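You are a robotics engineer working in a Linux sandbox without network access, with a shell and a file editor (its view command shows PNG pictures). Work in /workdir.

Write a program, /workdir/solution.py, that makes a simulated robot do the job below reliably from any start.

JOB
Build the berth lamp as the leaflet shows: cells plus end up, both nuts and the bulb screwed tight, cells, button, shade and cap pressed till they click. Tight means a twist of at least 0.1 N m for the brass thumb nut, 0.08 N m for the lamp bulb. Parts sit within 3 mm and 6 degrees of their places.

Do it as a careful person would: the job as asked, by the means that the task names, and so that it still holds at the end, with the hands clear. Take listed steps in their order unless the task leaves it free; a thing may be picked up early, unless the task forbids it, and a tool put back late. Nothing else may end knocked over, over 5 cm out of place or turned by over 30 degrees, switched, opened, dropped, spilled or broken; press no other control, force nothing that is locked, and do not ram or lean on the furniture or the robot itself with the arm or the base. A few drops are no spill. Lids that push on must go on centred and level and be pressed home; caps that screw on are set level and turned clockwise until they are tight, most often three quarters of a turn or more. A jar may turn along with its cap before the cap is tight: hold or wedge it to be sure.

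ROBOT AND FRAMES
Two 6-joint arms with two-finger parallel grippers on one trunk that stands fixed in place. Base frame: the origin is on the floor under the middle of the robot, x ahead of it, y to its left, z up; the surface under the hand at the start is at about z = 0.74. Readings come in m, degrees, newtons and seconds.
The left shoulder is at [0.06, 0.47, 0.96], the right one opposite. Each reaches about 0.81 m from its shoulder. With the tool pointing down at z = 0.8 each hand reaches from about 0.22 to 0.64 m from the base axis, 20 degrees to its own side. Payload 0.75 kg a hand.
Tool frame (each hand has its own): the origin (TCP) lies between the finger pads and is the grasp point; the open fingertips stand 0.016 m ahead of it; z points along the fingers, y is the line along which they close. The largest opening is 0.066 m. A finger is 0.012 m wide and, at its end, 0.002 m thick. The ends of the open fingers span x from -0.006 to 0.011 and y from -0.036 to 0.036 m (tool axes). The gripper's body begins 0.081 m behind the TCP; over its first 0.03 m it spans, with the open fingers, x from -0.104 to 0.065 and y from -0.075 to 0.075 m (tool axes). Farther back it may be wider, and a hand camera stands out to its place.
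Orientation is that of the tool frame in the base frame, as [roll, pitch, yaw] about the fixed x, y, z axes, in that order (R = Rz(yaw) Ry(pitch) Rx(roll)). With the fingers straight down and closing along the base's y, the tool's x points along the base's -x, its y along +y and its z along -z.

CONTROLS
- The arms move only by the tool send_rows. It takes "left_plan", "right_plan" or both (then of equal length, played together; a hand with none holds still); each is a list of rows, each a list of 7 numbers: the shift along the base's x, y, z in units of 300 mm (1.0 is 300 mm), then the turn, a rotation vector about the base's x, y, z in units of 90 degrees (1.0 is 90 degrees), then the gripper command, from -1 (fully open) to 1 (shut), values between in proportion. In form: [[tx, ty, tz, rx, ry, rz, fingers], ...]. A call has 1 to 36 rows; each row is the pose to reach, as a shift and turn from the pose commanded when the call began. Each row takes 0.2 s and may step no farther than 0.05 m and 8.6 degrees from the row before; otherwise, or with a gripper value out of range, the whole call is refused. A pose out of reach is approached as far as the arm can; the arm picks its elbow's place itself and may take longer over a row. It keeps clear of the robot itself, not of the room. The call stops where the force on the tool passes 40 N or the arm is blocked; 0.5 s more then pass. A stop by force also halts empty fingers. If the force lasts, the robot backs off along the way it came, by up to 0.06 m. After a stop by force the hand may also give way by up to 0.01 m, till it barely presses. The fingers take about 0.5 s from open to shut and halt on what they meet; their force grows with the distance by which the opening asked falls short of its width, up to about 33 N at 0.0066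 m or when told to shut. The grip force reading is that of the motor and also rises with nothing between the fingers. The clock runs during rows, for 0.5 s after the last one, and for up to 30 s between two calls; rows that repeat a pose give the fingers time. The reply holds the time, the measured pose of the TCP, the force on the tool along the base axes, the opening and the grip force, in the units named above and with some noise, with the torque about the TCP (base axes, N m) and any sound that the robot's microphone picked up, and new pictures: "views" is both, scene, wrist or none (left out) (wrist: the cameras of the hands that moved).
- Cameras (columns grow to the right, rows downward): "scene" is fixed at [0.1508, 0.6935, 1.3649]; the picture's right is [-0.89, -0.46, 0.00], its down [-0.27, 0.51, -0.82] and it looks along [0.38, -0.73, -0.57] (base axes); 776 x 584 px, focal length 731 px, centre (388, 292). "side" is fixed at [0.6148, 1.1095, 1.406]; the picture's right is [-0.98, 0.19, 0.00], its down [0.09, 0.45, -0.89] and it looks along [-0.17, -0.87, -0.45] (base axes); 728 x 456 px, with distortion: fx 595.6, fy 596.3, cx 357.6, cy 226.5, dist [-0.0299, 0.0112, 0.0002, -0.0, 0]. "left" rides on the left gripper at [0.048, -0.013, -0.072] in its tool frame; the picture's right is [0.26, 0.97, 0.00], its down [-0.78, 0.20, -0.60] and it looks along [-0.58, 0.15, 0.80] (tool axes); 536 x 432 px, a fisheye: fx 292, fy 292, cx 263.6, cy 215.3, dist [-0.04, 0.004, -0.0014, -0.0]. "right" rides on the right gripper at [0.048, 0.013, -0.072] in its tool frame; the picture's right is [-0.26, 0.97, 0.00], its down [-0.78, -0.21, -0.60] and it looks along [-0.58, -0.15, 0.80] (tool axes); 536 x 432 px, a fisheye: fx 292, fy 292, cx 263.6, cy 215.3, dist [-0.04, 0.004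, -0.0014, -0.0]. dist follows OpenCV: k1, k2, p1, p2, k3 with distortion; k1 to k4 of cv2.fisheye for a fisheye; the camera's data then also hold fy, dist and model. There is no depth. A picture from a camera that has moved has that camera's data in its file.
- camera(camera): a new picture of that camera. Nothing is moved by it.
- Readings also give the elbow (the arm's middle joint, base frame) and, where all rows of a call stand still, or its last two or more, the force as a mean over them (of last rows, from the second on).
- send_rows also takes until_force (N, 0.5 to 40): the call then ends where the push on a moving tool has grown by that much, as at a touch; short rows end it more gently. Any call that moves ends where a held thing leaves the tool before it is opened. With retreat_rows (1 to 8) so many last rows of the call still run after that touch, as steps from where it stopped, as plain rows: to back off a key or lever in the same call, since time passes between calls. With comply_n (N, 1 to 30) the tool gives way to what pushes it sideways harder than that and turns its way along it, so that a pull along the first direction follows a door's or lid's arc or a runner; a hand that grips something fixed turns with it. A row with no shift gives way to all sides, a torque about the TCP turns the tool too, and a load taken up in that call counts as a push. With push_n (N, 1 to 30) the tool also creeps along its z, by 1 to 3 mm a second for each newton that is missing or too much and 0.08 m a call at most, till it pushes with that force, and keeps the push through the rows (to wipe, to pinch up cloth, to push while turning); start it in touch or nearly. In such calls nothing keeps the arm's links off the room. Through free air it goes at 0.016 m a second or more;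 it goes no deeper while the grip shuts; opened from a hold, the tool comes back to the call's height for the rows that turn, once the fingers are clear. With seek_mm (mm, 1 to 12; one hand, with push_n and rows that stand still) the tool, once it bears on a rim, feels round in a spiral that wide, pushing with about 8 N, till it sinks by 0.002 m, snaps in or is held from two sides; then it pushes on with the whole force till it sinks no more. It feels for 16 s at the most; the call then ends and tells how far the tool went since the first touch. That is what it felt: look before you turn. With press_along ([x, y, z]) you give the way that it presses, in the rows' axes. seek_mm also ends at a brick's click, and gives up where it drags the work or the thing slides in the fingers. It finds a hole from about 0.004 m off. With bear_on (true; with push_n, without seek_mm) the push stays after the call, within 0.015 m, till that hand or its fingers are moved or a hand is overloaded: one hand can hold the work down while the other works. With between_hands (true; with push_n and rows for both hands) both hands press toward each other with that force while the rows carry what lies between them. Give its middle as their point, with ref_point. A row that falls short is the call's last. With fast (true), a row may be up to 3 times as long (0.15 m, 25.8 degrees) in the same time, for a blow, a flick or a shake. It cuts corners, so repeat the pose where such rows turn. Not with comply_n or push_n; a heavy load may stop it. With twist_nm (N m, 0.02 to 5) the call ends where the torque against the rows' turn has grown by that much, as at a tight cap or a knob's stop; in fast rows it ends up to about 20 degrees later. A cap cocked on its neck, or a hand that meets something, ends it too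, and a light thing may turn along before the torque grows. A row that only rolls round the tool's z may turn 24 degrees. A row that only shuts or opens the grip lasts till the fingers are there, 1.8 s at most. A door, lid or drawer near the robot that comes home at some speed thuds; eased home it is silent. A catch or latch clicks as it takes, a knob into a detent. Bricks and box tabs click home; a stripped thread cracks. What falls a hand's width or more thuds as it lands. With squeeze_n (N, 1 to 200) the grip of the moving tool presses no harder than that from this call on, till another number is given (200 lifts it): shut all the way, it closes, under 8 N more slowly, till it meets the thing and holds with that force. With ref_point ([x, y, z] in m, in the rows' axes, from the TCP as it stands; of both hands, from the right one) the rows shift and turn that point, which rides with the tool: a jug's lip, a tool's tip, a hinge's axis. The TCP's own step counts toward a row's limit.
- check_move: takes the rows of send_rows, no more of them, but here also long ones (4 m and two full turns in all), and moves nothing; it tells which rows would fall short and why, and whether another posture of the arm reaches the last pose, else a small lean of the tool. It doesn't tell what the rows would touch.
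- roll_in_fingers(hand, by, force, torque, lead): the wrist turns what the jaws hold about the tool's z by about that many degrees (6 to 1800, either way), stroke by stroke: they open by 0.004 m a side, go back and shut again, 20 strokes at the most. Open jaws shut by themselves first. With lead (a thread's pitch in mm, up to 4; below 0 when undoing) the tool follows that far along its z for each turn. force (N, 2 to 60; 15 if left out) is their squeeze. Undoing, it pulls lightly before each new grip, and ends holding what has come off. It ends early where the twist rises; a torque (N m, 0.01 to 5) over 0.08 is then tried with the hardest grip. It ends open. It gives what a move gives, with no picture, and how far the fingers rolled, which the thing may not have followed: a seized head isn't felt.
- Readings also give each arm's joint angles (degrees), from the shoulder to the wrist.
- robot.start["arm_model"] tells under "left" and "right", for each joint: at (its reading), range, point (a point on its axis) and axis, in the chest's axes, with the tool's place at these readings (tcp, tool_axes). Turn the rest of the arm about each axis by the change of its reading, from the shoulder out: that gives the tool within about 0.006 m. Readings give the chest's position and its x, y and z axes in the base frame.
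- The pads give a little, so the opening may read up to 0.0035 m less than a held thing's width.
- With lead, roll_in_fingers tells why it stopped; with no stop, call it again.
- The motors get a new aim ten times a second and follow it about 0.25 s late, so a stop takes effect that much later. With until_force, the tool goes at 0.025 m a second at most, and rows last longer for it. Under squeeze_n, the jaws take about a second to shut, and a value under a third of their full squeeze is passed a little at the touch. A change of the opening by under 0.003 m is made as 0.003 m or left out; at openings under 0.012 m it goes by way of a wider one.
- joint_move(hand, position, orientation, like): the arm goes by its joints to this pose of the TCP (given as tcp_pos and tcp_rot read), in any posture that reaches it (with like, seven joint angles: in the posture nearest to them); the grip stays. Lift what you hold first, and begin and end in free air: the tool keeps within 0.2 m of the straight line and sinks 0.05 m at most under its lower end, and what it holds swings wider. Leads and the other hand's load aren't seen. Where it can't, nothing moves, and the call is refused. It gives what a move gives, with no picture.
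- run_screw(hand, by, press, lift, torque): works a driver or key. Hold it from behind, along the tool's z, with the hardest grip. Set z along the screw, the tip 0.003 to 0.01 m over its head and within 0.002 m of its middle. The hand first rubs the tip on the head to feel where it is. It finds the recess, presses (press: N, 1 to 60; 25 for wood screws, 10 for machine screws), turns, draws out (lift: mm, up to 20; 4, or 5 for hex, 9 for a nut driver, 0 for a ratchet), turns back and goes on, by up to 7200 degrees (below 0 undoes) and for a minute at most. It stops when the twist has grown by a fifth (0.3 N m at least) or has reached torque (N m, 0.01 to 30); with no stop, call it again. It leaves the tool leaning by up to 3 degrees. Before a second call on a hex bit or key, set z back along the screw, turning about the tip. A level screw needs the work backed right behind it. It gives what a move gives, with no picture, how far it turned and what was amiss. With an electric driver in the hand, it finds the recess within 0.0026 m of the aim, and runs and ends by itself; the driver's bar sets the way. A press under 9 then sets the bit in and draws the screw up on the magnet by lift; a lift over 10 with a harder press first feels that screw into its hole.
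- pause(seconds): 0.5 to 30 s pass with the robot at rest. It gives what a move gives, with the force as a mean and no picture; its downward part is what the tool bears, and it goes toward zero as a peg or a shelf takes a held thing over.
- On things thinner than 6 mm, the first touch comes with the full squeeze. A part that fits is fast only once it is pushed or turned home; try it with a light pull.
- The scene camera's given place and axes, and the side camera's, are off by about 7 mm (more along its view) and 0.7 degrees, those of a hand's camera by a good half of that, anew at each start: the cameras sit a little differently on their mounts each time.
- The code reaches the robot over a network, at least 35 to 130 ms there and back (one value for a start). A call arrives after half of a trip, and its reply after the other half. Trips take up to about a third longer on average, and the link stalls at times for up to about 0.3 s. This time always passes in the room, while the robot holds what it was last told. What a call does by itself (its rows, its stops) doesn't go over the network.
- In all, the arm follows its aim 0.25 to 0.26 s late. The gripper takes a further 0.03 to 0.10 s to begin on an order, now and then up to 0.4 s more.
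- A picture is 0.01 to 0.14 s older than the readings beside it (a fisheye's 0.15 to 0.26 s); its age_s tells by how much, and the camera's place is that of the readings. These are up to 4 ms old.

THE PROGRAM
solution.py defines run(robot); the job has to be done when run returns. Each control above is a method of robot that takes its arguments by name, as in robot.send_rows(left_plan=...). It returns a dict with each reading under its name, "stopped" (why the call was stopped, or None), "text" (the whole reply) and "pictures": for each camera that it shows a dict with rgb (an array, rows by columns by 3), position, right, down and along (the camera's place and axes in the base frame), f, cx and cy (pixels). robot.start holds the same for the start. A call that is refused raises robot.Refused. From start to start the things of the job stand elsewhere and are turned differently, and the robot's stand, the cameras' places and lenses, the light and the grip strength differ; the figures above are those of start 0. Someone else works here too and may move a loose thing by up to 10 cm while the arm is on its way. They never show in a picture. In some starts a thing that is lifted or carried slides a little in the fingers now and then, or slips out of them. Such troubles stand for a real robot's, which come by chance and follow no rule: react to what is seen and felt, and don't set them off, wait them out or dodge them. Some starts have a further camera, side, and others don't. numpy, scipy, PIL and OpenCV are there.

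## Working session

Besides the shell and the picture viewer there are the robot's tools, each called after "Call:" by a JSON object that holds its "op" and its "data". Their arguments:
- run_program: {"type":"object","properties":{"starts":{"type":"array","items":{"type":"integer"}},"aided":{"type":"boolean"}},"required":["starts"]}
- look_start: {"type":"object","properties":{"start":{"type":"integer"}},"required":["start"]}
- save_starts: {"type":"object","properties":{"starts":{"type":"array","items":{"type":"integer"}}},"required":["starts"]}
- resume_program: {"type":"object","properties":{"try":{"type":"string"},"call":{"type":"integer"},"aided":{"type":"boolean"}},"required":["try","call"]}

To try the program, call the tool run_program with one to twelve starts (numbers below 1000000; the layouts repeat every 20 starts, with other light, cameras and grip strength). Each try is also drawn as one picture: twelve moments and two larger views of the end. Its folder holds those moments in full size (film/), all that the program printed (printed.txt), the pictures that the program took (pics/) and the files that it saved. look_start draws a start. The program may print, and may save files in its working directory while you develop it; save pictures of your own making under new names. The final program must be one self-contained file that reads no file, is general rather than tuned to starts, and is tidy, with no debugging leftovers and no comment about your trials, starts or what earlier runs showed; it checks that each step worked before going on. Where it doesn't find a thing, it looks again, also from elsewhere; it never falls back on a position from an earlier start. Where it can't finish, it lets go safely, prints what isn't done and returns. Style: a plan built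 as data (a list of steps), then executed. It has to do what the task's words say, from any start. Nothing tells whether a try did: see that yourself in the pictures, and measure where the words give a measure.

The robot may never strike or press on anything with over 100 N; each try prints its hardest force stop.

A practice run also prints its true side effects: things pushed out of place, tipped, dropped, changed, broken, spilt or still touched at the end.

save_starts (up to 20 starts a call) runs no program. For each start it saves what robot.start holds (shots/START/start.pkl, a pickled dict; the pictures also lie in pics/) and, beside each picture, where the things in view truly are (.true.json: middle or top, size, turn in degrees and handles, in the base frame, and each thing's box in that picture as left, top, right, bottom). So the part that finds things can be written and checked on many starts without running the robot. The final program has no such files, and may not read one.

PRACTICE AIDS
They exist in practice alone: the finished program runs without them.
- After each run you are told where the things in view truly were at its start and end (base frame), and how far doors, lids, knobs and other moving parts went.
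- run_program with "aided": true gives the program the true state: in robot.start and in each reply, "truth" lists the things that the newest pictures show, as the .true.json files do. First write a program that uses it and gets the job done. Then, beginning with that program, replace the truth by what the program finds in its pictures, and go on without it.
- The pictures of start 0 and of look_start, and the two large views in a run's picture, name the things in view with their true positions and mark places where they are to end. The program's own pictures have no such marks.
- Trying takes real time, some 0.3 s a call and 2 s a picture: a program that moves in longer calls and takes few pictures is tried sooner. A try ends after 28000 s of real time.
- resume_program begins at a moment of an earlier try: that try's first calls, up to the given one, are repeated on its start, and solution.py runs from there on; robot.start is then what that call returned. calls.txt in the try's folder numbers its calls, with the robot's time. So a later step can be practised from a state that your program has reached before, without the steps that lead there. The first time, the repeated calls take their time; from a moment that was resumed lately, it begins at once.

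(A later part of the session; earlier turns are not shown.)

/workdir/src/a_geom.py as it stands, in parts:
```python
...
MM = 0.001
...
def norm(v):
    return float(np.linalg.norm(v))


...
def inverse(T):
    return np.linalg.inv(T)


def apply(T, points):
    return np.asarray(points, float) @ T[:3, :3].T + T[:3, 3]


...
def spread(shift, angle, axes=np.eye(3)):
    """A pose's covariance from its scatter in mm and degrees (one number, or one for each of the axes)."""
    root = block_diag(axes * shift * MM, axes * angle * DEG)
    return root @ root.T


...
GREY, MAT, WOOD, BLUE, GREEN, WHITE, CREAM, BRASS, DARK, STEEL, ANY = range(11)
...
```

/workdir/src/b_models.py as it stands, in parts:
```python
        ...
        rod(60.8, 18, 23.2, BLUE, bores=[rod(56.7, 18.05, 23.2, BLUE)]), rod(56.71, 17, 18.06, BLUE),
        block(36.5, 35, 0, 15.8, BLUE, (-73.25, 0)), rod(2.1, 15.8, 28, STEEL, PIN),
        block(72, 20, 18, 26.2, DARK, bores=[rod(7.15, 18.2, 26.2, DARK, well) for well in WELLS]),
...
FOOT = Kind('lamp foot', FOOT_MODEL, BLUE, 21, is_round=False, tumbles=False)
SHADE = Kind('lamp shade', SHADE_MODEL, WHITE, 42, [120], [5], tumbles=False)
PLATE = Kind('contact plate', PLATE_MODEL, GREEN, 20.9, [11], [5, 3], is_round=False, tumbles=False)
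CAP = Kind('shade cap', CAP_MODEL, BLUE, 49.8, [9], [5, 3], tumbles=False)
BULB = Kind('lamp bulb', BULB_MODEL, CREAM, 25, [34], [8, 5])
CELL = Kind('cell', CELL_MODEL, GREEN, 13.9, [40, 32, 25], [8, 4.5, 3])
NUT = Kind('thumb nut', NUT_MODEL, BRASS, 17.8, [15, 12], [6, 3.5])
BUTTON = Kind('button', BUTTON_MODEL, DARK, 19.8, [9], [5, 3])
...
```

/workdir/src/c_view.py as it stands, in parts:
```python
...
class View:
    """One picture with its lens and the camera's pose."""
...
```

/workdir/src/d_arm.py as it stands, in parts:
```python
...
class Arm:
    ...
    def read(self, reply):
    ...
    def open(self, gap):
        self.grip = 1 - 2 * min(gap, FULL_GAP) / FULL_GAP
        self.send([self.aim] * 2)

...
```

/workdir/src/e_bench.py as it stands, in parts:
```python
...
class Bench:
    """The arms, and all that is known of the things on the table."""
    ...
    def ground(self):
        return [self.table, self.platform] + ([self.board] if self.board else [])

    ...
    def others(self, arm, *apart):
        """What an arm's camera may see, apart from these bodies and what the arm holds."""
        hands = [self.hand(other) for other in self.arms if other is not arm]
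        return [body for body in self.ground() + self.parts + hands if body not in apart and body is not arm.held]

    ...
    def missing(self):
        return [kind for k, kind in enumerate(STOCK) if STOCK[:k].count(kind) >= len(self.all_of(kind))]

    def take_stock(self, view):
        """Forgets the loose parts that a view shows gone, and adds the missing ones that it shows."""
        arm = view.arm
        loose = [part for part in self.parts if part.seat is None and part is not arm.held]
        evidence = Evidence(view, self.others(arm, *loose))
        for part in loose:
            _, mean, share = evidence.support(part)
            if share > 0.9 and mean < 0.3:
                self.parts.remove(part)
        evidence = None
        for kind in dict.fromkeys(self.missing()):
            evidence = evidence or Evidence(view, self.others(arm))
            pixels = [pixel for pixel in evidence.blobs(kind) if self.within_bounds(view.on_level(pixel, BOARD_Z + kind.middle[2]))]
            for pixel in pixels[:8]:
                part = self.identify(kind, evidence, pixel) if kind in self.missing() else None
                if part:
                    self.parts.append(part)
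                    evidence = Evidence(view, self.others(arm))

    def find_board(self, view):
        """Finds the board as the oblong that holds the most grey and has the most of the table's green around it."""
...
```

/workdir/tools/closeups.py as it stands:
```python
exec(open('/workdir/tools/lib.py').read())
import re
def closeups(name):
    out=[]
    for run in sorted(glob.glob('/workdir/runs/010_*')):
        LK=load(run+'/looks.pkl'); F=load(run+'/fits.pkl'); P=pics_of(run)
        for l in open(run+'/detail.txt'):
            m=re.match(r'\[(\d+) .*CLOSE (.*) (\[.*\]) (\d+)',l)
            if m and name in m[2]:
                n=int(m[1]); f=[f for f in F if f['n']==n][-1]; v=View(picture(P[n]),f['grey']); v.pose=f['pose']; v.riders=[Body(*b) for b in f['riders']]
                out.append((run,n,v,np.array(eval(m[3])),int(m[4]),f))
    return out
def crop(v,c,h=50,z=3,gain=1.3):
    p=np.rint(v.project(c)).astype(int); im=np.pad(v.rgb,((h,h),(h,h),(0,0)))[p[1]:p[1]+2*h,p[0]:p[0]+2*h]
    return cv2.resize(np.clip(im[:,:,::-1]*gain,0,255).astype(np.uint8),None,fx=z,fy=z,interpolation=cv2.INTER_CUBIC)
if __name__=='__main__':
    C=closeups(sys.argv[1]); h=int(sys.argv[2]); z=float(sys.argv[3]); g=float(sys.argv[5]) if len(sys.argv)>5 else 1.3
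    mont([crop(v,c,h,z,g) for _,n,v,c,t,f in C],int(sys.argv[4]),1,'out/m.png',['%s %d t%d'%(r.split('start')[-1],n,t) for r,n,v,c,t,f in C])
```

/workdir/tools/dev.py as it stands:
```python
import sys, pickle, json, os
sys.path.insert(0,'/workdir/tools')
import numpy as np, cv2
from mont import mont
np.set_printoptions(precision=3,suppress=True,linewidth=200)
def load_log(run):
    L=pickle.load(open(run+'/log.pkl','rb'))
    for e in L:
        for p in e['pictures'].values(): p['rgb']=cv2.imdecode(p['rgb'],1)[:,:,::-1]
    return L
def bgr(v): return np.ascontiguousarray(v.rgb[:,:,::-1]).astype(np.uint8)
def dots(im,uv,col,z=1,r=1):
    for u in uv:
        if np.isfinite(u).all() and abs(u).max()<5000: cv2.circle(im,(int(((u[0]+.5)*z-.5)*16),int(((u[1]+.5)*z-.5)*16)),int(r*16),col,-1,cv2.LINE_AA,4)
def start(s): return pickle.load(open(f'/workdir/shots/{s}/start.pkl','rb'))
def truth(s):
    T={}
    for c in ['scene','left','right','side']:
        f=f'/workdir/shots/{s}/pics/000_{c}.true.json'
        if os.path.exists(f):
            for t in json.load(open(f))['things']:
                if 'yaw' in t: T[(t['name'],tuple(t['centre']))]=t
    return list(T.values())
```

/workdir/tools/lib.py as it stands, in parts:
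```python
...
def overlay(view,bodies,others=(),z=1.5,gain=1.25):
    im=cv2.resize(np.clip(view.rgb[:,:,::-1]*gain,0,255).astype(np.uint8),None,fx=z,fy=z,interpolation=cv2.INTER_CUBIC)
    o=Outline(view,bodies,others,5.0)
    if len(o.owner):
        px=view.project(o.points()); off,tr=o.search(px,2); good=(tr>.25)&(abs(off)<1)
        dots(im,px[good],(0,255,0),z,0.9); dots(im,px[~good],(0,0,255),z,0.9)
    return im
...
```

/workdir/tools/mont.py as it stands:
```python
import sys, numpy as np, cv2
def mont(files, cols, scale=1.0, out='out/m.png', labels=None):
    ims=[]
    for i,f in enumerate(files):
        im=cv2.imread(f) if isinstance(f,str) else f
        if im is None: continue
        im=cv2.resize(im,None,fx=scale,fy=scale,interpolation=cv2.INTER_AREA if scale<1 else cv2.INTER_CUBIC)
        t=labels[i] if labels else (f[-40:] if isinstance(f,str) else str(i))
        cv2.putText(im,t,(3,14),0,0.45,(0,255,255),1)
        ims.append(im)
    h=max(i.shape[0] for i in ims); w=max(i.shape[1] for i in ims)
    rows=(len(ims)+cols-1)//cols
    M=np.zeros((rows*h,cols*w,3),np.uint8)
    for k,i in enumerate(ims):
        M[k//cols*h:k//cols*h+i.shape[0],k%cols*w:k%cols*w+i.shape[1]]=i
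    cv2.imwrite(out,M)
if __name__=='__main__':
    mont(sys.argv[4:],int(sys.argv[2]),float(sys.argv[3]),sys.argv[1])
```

View /workdir/out/m.png

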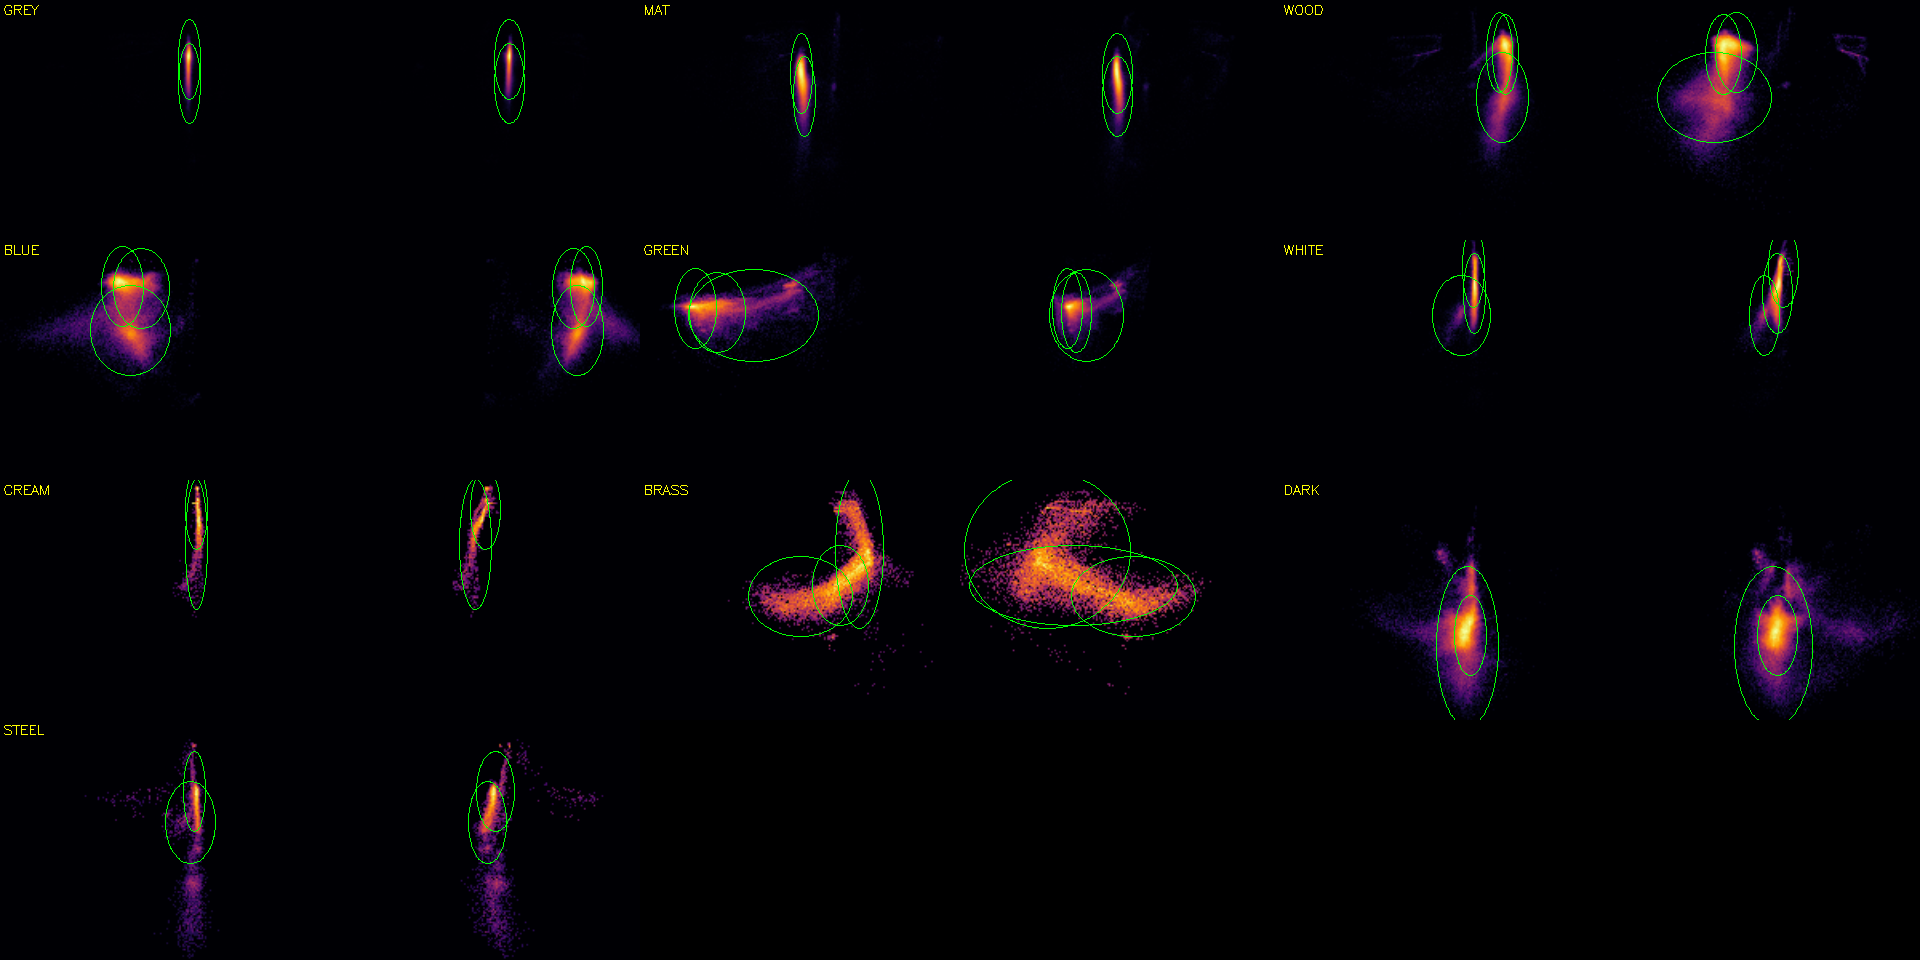

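```bash
cd /workdir; cat > src/palette.py <<'E'

MAT_TO_GREY = np.array([0.64, 0.79, 0.62])
# Each material's shades: the middle and the scatter of its colour features.
PALETTE = [
    (GREY, (0.00, 0.00, -0.70), (0.040, 0.050, 0.20)), (GREY, (0.00, 0.00, -0.32), (0.031, 0.039, 0.24)),
    (GREY, (0.00, 0.00, 0.06), (0.031, 0.039, 0.24)), (MAT, (-0.15, -0.21, -1.00), (0.040, 0.045, 0.20)),
    (MAT, (-0.17, -0.22, -0.53), (0.031, 0.039, 0.24)), (MAT, (-0.19, -0.22, -0.16), (0.031, 0.039, 0.24)),
    (WOOD, (0.17, -0.55, -1.10), (0.060, 0.120, 0.24)), (WOOD, (0.23, -0.51, -0.54), (0.070, 0.150, 0.27)),
    (WOOD, (0.25, -0.45, 0.13), (0.035, 0.047, 0.24)), (WOOD, (0.21, -0.36, 0.17), (0.034, 0.057, 0.24)),
    (BLUE, (-0.29, 0.37, -0.98), (0.090, 0.090, 0.24)), (BLUE, (-0.43, 0.49, -0.43), (0.140, 0.090, 0.27)),
    (BLUE, (-0.33, 0.44, 0.23), (0.075, 0.055, 0.24)), (BLUE, (-0.46, 0.53, 0.26), (0.057, 0.042, 0.24)),
    (GREEN, (-0.55, -0.45, -0.25), (0.160, 0.090, 0.32)), (GREEN, (-0.92, -0.56, -0.08), (0.070, 0.045, 0.24)),
    (GREEN, (-0.77, -0.50, -0.15), (0.073, 0.039, 0.24)), (WHITE, (-0.05, -0.17, -0.19), (0.076, 0.041, 0.24)),
    (WHITE, (0.04, -0.08, 0.16), (0.031, 0.039, 0.24)), (WHITE, (0.03, -0.04, 0.57), (0.031, 0.039, 0.24)),
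    (CREAM, (0.05, -0.23, -0.02), (0.031, 0.044, 0.39)), (CREAM, (0.05, -0.16, 0.53), (0.031, 0.039, 0.24)),
    (BRASS, (-0.20, -0.11, -0.85), (0.135, 0.161, 0.24)), (BRASS, (0.08, -0.52, -0.67), (0.073, 0.271, 0.27)),
    (BRASS, (0.21, -0.70, -0.11), (0.063, 0.217, 0.47)), (BRASS, (0.12, -0.40, 0.60), (0.050, 0.120, 0.20)),
    (DARK, (-0.01, -0.11, -1.63), (0.083, 0.102, 0.48)), (DARK, (0.01, -0.04, -1.00), (0.035, 0.045, 0.20)),
    (STEEL, (0.01, -0.15, -0.70), (0.065, 0.050, 0.30)), (STEEL, (0.04, -0.09, -0.05), (0.031, 0.050, 0.30))]
E
sed -i 's/rod(2.1, 15.8, 28, STEEL, PIN)/rod(2.1, 15.8, 28, DARK, PIN)/' src/b_models.py
cat > tools/score.sh <<'E'
for k in nut button bulb cap cell "lamp shade" plate; do python tools/shape.py "$k" 80 1.5 6 > "out/shape_$k.txt"; python - "$k" <<'P'
import sys,re,numpy as np
L=open('out/shape_%s.txt'%sys.argv[1]).read().splitlines(); R=[[float(x) for x in re.findall(r'-?\d+\.?\d*',l)] for l in L if 'err' in l]; R=np.array(R)
print(sys.argv[1],len(R),'of',len(L),'err mean',R[:,2:5].mean(0).round(2),'sd',R[:,2:5].std(0).round(2),'tilt err',np.abs(R[:,5]-R[:,6]).max(),'mean ev %.2f min %.2f'%(R[:,9].mean(),R[:,9].min()),'share %.2f min %.2f'%(R[:,11].mean(),R[:,11].min()))
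P
done
E
bash tools/score.sh; cat out/shape_{cap,"lamp shade"}.txt | grep none
```

```text
nut 22 of 24 err mean [ 0.29 -0.26 -0.34] sd [0.42 0.58 0.38] tilt err 2.0 mean ev 2.09 min 1.71 share 0.70 min 0.50
button 10 of 12 err mean [ 0.53 -0.38 -0.07] sd [0.69 0.71 0.23] tilt err 180.0 mean ev 1.73 min 1.44 share 0.72 min 0.59
bulb 6 of 6 err mean [-0.41  0.41 -0.68] sd [0.56 0.77 0.86] tilt err 3.0 mean ev 1.87 min 1.45 share 0.55 min 0.37
cap 6 of 6 err mean [ 0.14 -0.16  0.3 ] sd [0.2  0.22 0.19] tilt err 1.0 mean ev 2.27 min 2.24 share 0.59 min 0.40
cell 16 of 18 err mean [ 0.19 -0.39 -0.5 ] sd [0.36 0.62 0.51] tilt err 4.0 mean ev 1.69 min 1.35 share 0.64 min 0.49
lamp shade 2 of 6 err mean [ 0.3   0.34 -0.15] sd [0.08 0.17 0.42] tilt err 0.0 mean ev 0.96 min 0.88 share 0.90 min 0.87
plate 6 of 6 err mean [0.05 0.18 0.55] sd [0.04 0.19 0.12] tilt err 0.0 mean ev 1.82 min 1.74 share 0.61 min 0.51
11 53 none 3
2 53 none 3
23 53 none 0
8 53 none 1
```

```bash
cd /workdir; cat > tools/det1.py <<'E'
exec(open('/workdir/tools/lib.py').read())
import time
NAMES = {'green cell': CELL, 'brass thumb nut': NUT, 'lamp bulb': BULB, 'dimmer button': BUTTON, 'shade cap': CAP, 'lamp shade': SHADE, 'contact plate': PLATE, 'lamp foot': FOOT}
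ims=[];G={};lab=[]
class R: pass
for s in range(20):
    r=R(); r.start=start(s); b=Bench(r); v=View(r.start['pictures']['scene']); v.doubt=spread(7,.7); v.arm=None; b.find_board(v)
    T=truth(s); o=np.array([.603,-.02,.752]) if s==15 else np.r_[[t for t in T if t['name']=='lamp parts board'][0]['centre'][:2],.752]
    t0=time.process_time(); b.take_stock(v); bad=[]
    for p in b.parts:
        m=apply(inverse(b.board.pose),p.middle)+o; c=[t for t in T if NAMES.get(t['name']) is p.kind]
        e=min([norm(t['centre']-m) for t in c],default=0); G.setdefault(p.kind.name,[]).append((e/MM,*p.score[1:]))
        if e>.015: bad.append((p.kind.name,(m/MM).round(),np.array(p.score)))
    print(s,'%.1fs'%(time.process_time()-t0),'missing',[k.name for k in b.missing()],bad)
    if b.missing() or bad: ims.append(overlay(v,b.parts,b.ground(),.8)); lab.append(str(s))
for k,g in G.items(): g=np.array(g); g=g[g[:,0]<15]; print(k,len(g),'med',np.median(g,0),'worst',g[:,0].max().round(1),g[:,1:].min(0))
mont(ims[:9],3,1,'out/m.png',lab)
E
python - <<'E'
s=open('/workdir/src/e_bench.py').read()
s=s.replace("if body not in apart and body is not arm.held]","if body not in apart and not (arm and body is arm.held)]").replace("part.seat is None and part is not arm.held]","part.seat is None and all(part is not a.held for a in self.arms)]")
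open('/workdir/src/e_bench.py','w').write(s)
E
python tools/det1.py
```

```text
0 2.4s missing [] [('lamp foot', array([549., -22., 787.]), array([10924.  ,     1.98,     1.  ,     0.55])), ('thumb nut', array([ 413., -148.,  752.]), array([237.45,   1.09,   1.  ,   0.51]))]
1 3.1s missing ['lamp shade'] [('lamp foot', array([549.,  28., 787.]), array([10340.47,     1.98,     0.75,     0.6 ])), ('thumb nut', array([ 393., -165.,  749.]), array([271.68,   1.18,   1.  ,   0.36])), ('button', array([634., -11., 762.]), array([406.93,   1.76,   0.94,   0.44]))]
2 2.9s missing ['button'] [('lamp foot', array([548.,  30., 788.]), array([8337.84,    2.01,    1.  ,    0.59]))]
3 2.7s missing ['lamp shade', 'shade cap'] [('lamp foot', array([549., -21., 787.]), array([7620.25,    2.01,    1.  ,    0.54]))]
4 3.6s missing ['contact plate', 'button'] [('lamp foot', array([548.,  30., 788.]), array([11289.42,     2.  ,     1.  ,     0.55])), ('thumb nut', array([260., 150., 752.]), array([171.65,   1.32,   0.92,   0.75])), ('thumb nut', array([ 434., -290.,  749.]), array([313.  ,   1.17,   1.  ,   0.59]))]
5 3.1s missing ['lamp foot', 'cell', 'button'] [('thumb nut', array([392., -77., 749.]), array([183.94,   1.15,   1.  ,   0.65]))]
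6 2.9s missing ['lamp bulb', 'button'] [('lamp foot', array([548., -70., 788.]), array([10435.87,     2.05,     1.  ,     0.59]))]
7 2.6s missing ['lamp shade', 'shade cap', 'button'] [('lamp foot', array([548.,  30., 788.]), array([10759.36,     1.97,     1.  ,     0.54])), ('lamp bulb', array([439., -85., 779.]), array([710.79,   1.52,   1.  ,   0.64])), ('thumb nut', array([ 414., -224.,  750.]), array([183.18,   1.12,   1.  ,   0.4 ]))]
8 2.5s missing [] [('lamp foot', array([548., -20., 788.]), array([11522.92,     2.  ,     1.  ,     0.58])), ('thumb nut', array([ 469., -452.,  749.]), array([162.31,   1.47,   0.89,   0.43])), ('button', array([ 432., -259.,  763.]), array([159.33,   1.23,   0.78,   0.67]))]
9 2.4s missing [] [('lamp foot', array([548.,  30., 788.]), array([11499.69,     2.02,     1.  ,     0.6 ])), ('thumb nut', array([ 579., -423.,  749.]), array([156.85,   1.37,   1.  ,   0.26]))]
10 2.2s missing ['lamp shade', 'cell'] [('lamp foot', array([548., -70., 788.]), array([14102.45,     2.  ,     1.  ,     0.63])), ('thumb nut', array([ 399., -305.,  749.]), array([442.14,   1.25,   1.  ,   0.44])), ('button', array([508., 340., 749.]), array([113.25,   1.2 ,   0.59,   0.5 ]))]
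11 3.7s missing ['contact plate', 'lamp bulb', 'cell'] [('thumb nut', array([469., 188., 761.]), array([149.2 ,   0.8 ,   0.84,   0.38]))]
12 2.5s missing ['lamp bulb'] [('lamp foot', array([548.,  30., 788.]), array([10783.43,     2.07,     1.  ,     0.58])), ('button', array([ 265., -306.,  749.]), array([72.3 ,  1.  ,  0.62,  0.62]))]
13 2.7s missing ['shade cap'] [('lamp foot', array([548.,  29., 788.]), array([8180.91,    2.03,    1.  ,    0.53]))]
14 2.7s missing ['button'] [('lamp foot', array([549.,  30., 788.]), array([9451.93,    2.06,    1.  ,    0.59]))]
15 2.2s missing ['lamp shade'] []
16 2.9s missing ['button'] [('lamp foot', array([549.,  29., 788.]), array([11844.72,     1.93,     1.  ,     0.48])), ('thumb nut', array([ 391., -166.,  752.]), array([211.13,   0.92,   1.  ,   0.49]))]
17 2.8s missing ['shade cap'] [('lamp foot', array([548.,  30., 788.]), array([11871.7 ,     2.02,     1.  ,     0.57])), ('lamp shade', array([ 628., -153.,  808.]), array([8842.55,    1.52,    0.96,    0.7 ]))]
18 3.3s missing ['lamp shade'] [('lamp foot', array([549.,  29., 788.]), array([15225.19,     2.03,     1.  ,     0.56])), ('thumb nut', array([374., -24., 752.]), array([366.45,   1.07,   1.  ,   0.43])), ('button', array([ 572., -431.,  749.]), array([138.76,   0.84,   1.  ,   0.32]))]
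19 2.9s missing ['lamp shade', 'lamp bulb'] [('lamp foot', array([548.,  29., 787.]), array([4549.44,    1.99,    1.  ,    0.51]))]
lamp foot 2 med [7.42 2.01 1.   0.58] worst 14.8 [2.   1.   0.58]
lamp shade 12 med [2.16 1.23 0.99 0.81] worst 10.5 [0.87 0.6  0.68]
contact plate 18 med [0.7  2.11 1.   0.66] worst 1.0 [2.05 1.   0.61]
shade cap 16 med [0.74 2.16 1.   0.69] worst 6.1 [1.99 0.89 0.56]
lamp bulb 15 med [1.77 1.9  1.   0.66] worst 5.1 [1.44 1.   0.56]
cell 57 med [1.07 1.45 1.   0.66] worst 12.6 [0.96 0.81 0.46]
thumb nut 28 med [1.2  2.04 1.   0.79] worst 5.6 [1.58 0.87 0.4 ]
button 8 med [2.17 1.26 1.   0.75] worst 5.4 [0.7  0.65 0.57]
```

View /workdir/out/m.png

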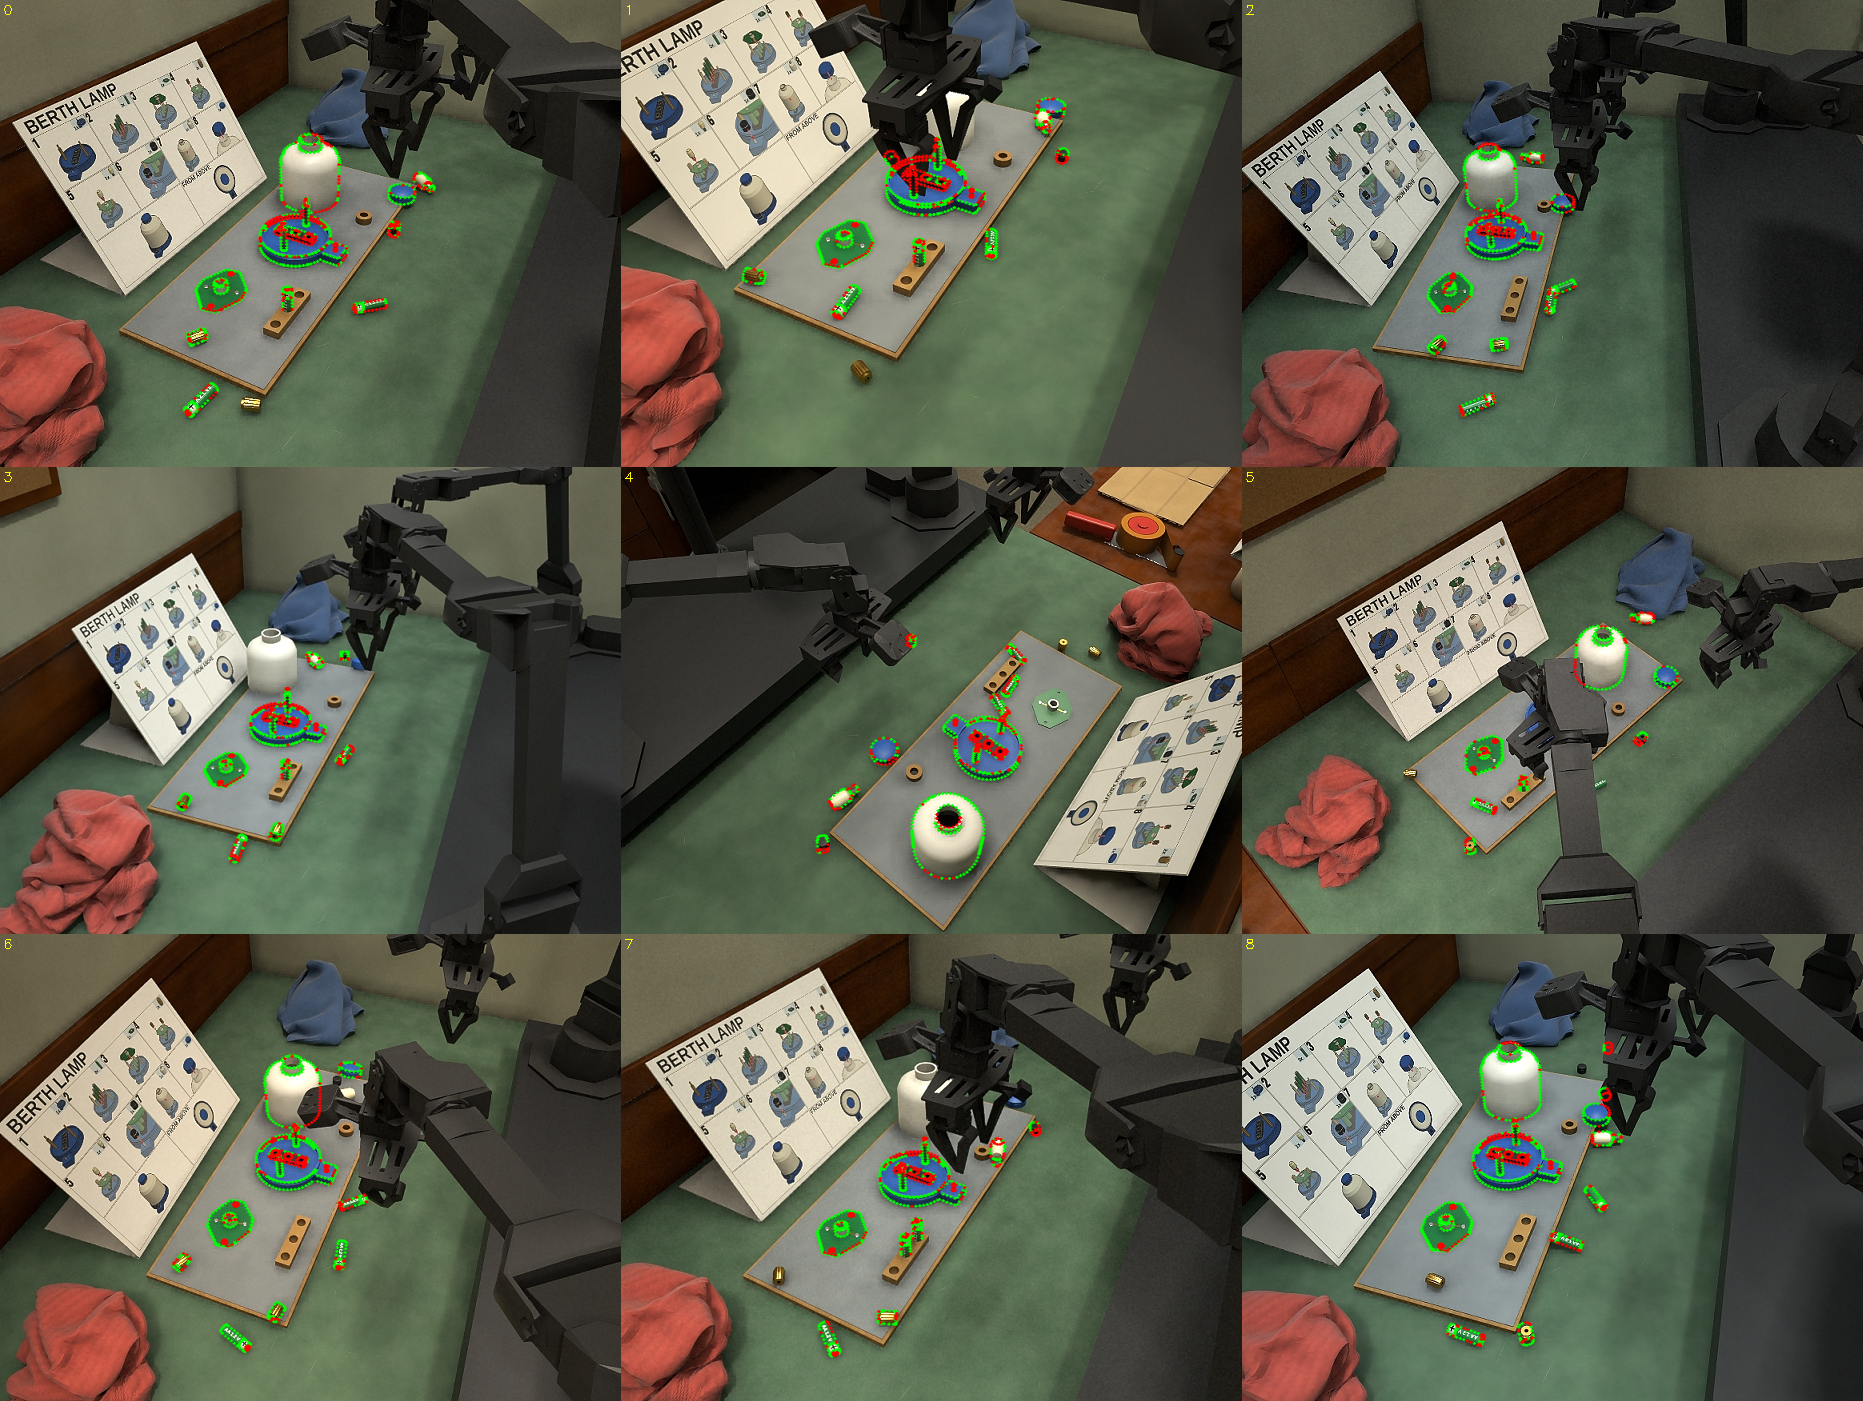

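```bash
cd /workdir; ls out | head -80 | tr '\n' ' '
```

```text
a.png b.png b4.pkl b5.pkl colours.pkl f5.pkl fake11 leaf.png m.png m1.png m2.png m3.png parts4.pkl pose_bulb.pkl pose_button.pkl pose_cap.pkl pose_cell.pkl pose_lamp shade.pkl pose_nut.pkl pose_plate.pkl poses.pkl shape_bulb.txt shape_button.txt shape_cap.txt shape_cell.txt shape_lamp shade.txt shape_nut.txt shape_plate.txt v4.pkl 
```

View /workdir/start0/pics/000_scene.png

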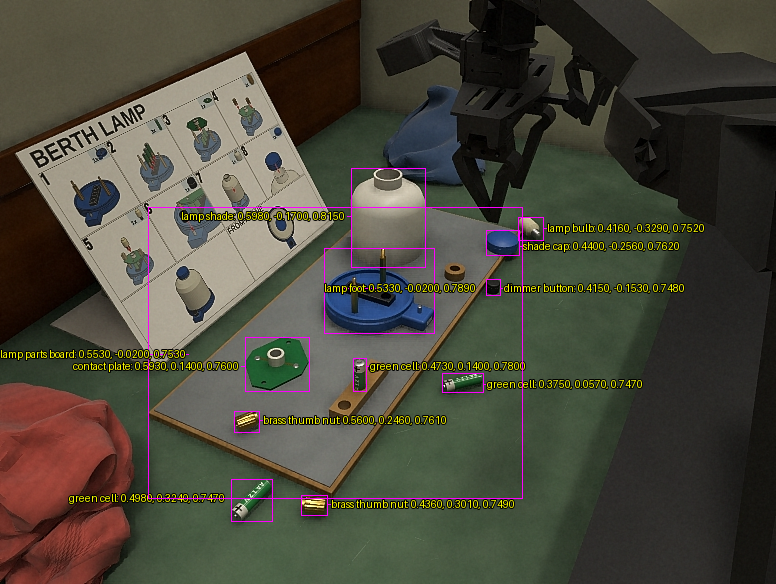

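View /workdir/out/leaf.png

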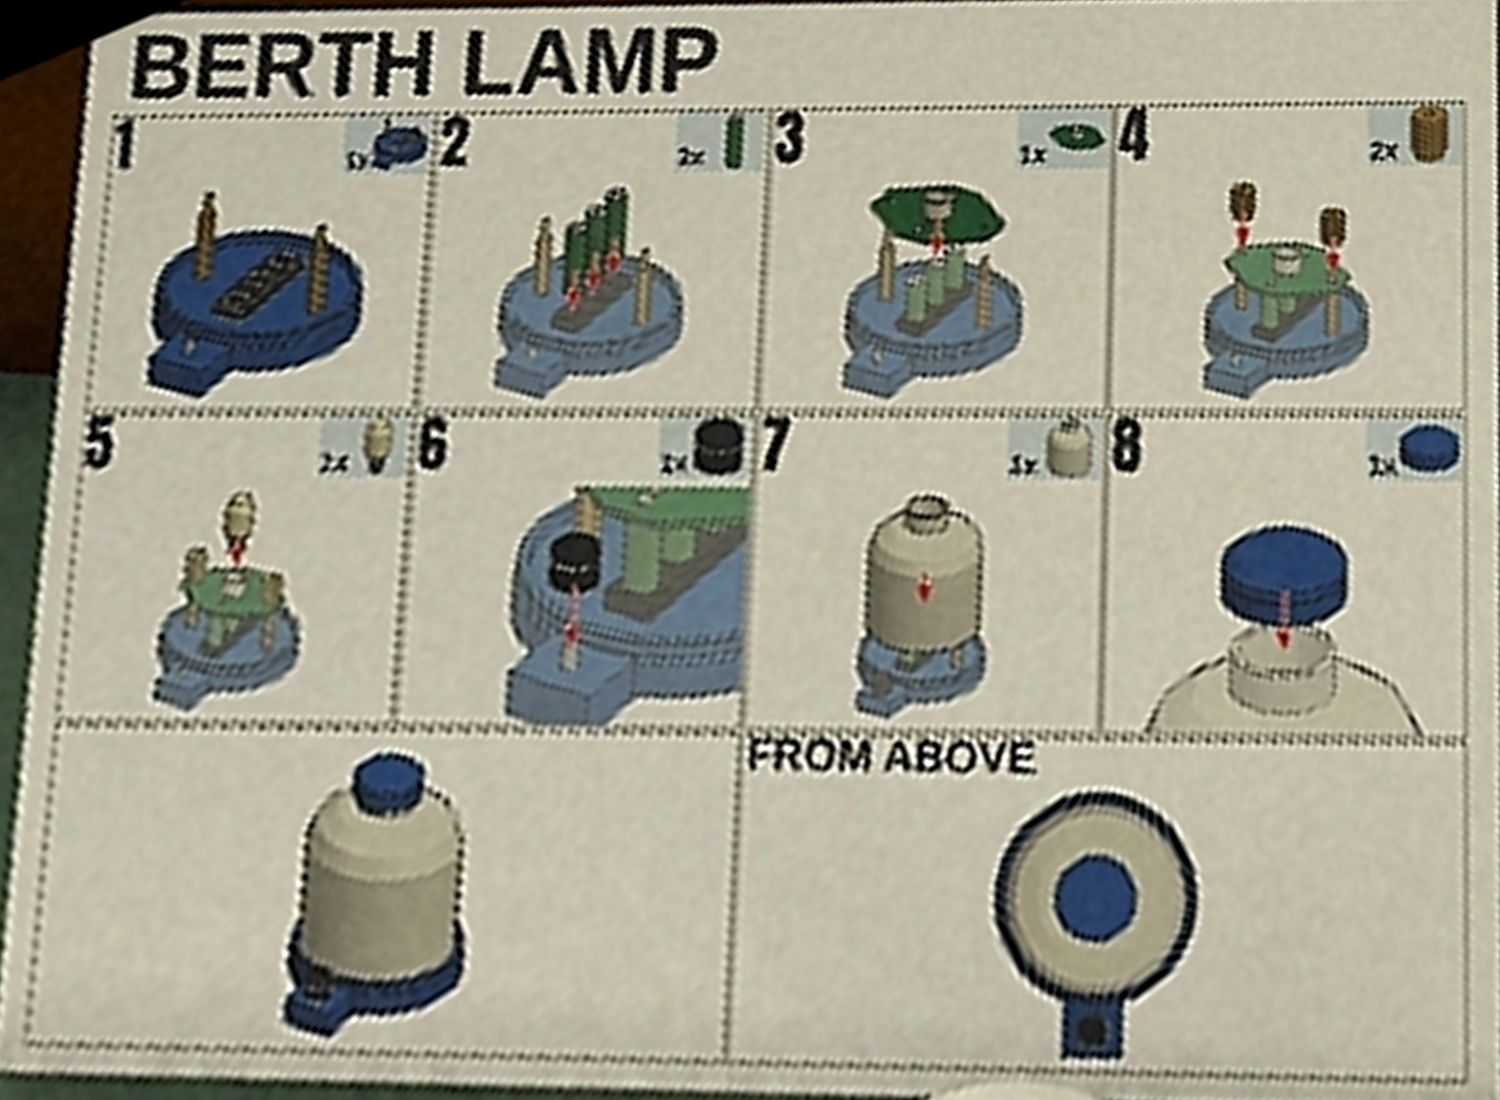

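```bash
cd /workdir; python tools/closeups.py plate 130 1.2 6; cp out/m.png out/m1.png;  python tools/closeups.py "lamp shade" 130 1.2 6 1.0;  python -c "
import cv2,numpy as np
cv2.imwrite('out/m.png',np.vstack([cv2.imread('out/'+f) for f in ('m1.png','m.png')]))"
```

```text
(no output)
```

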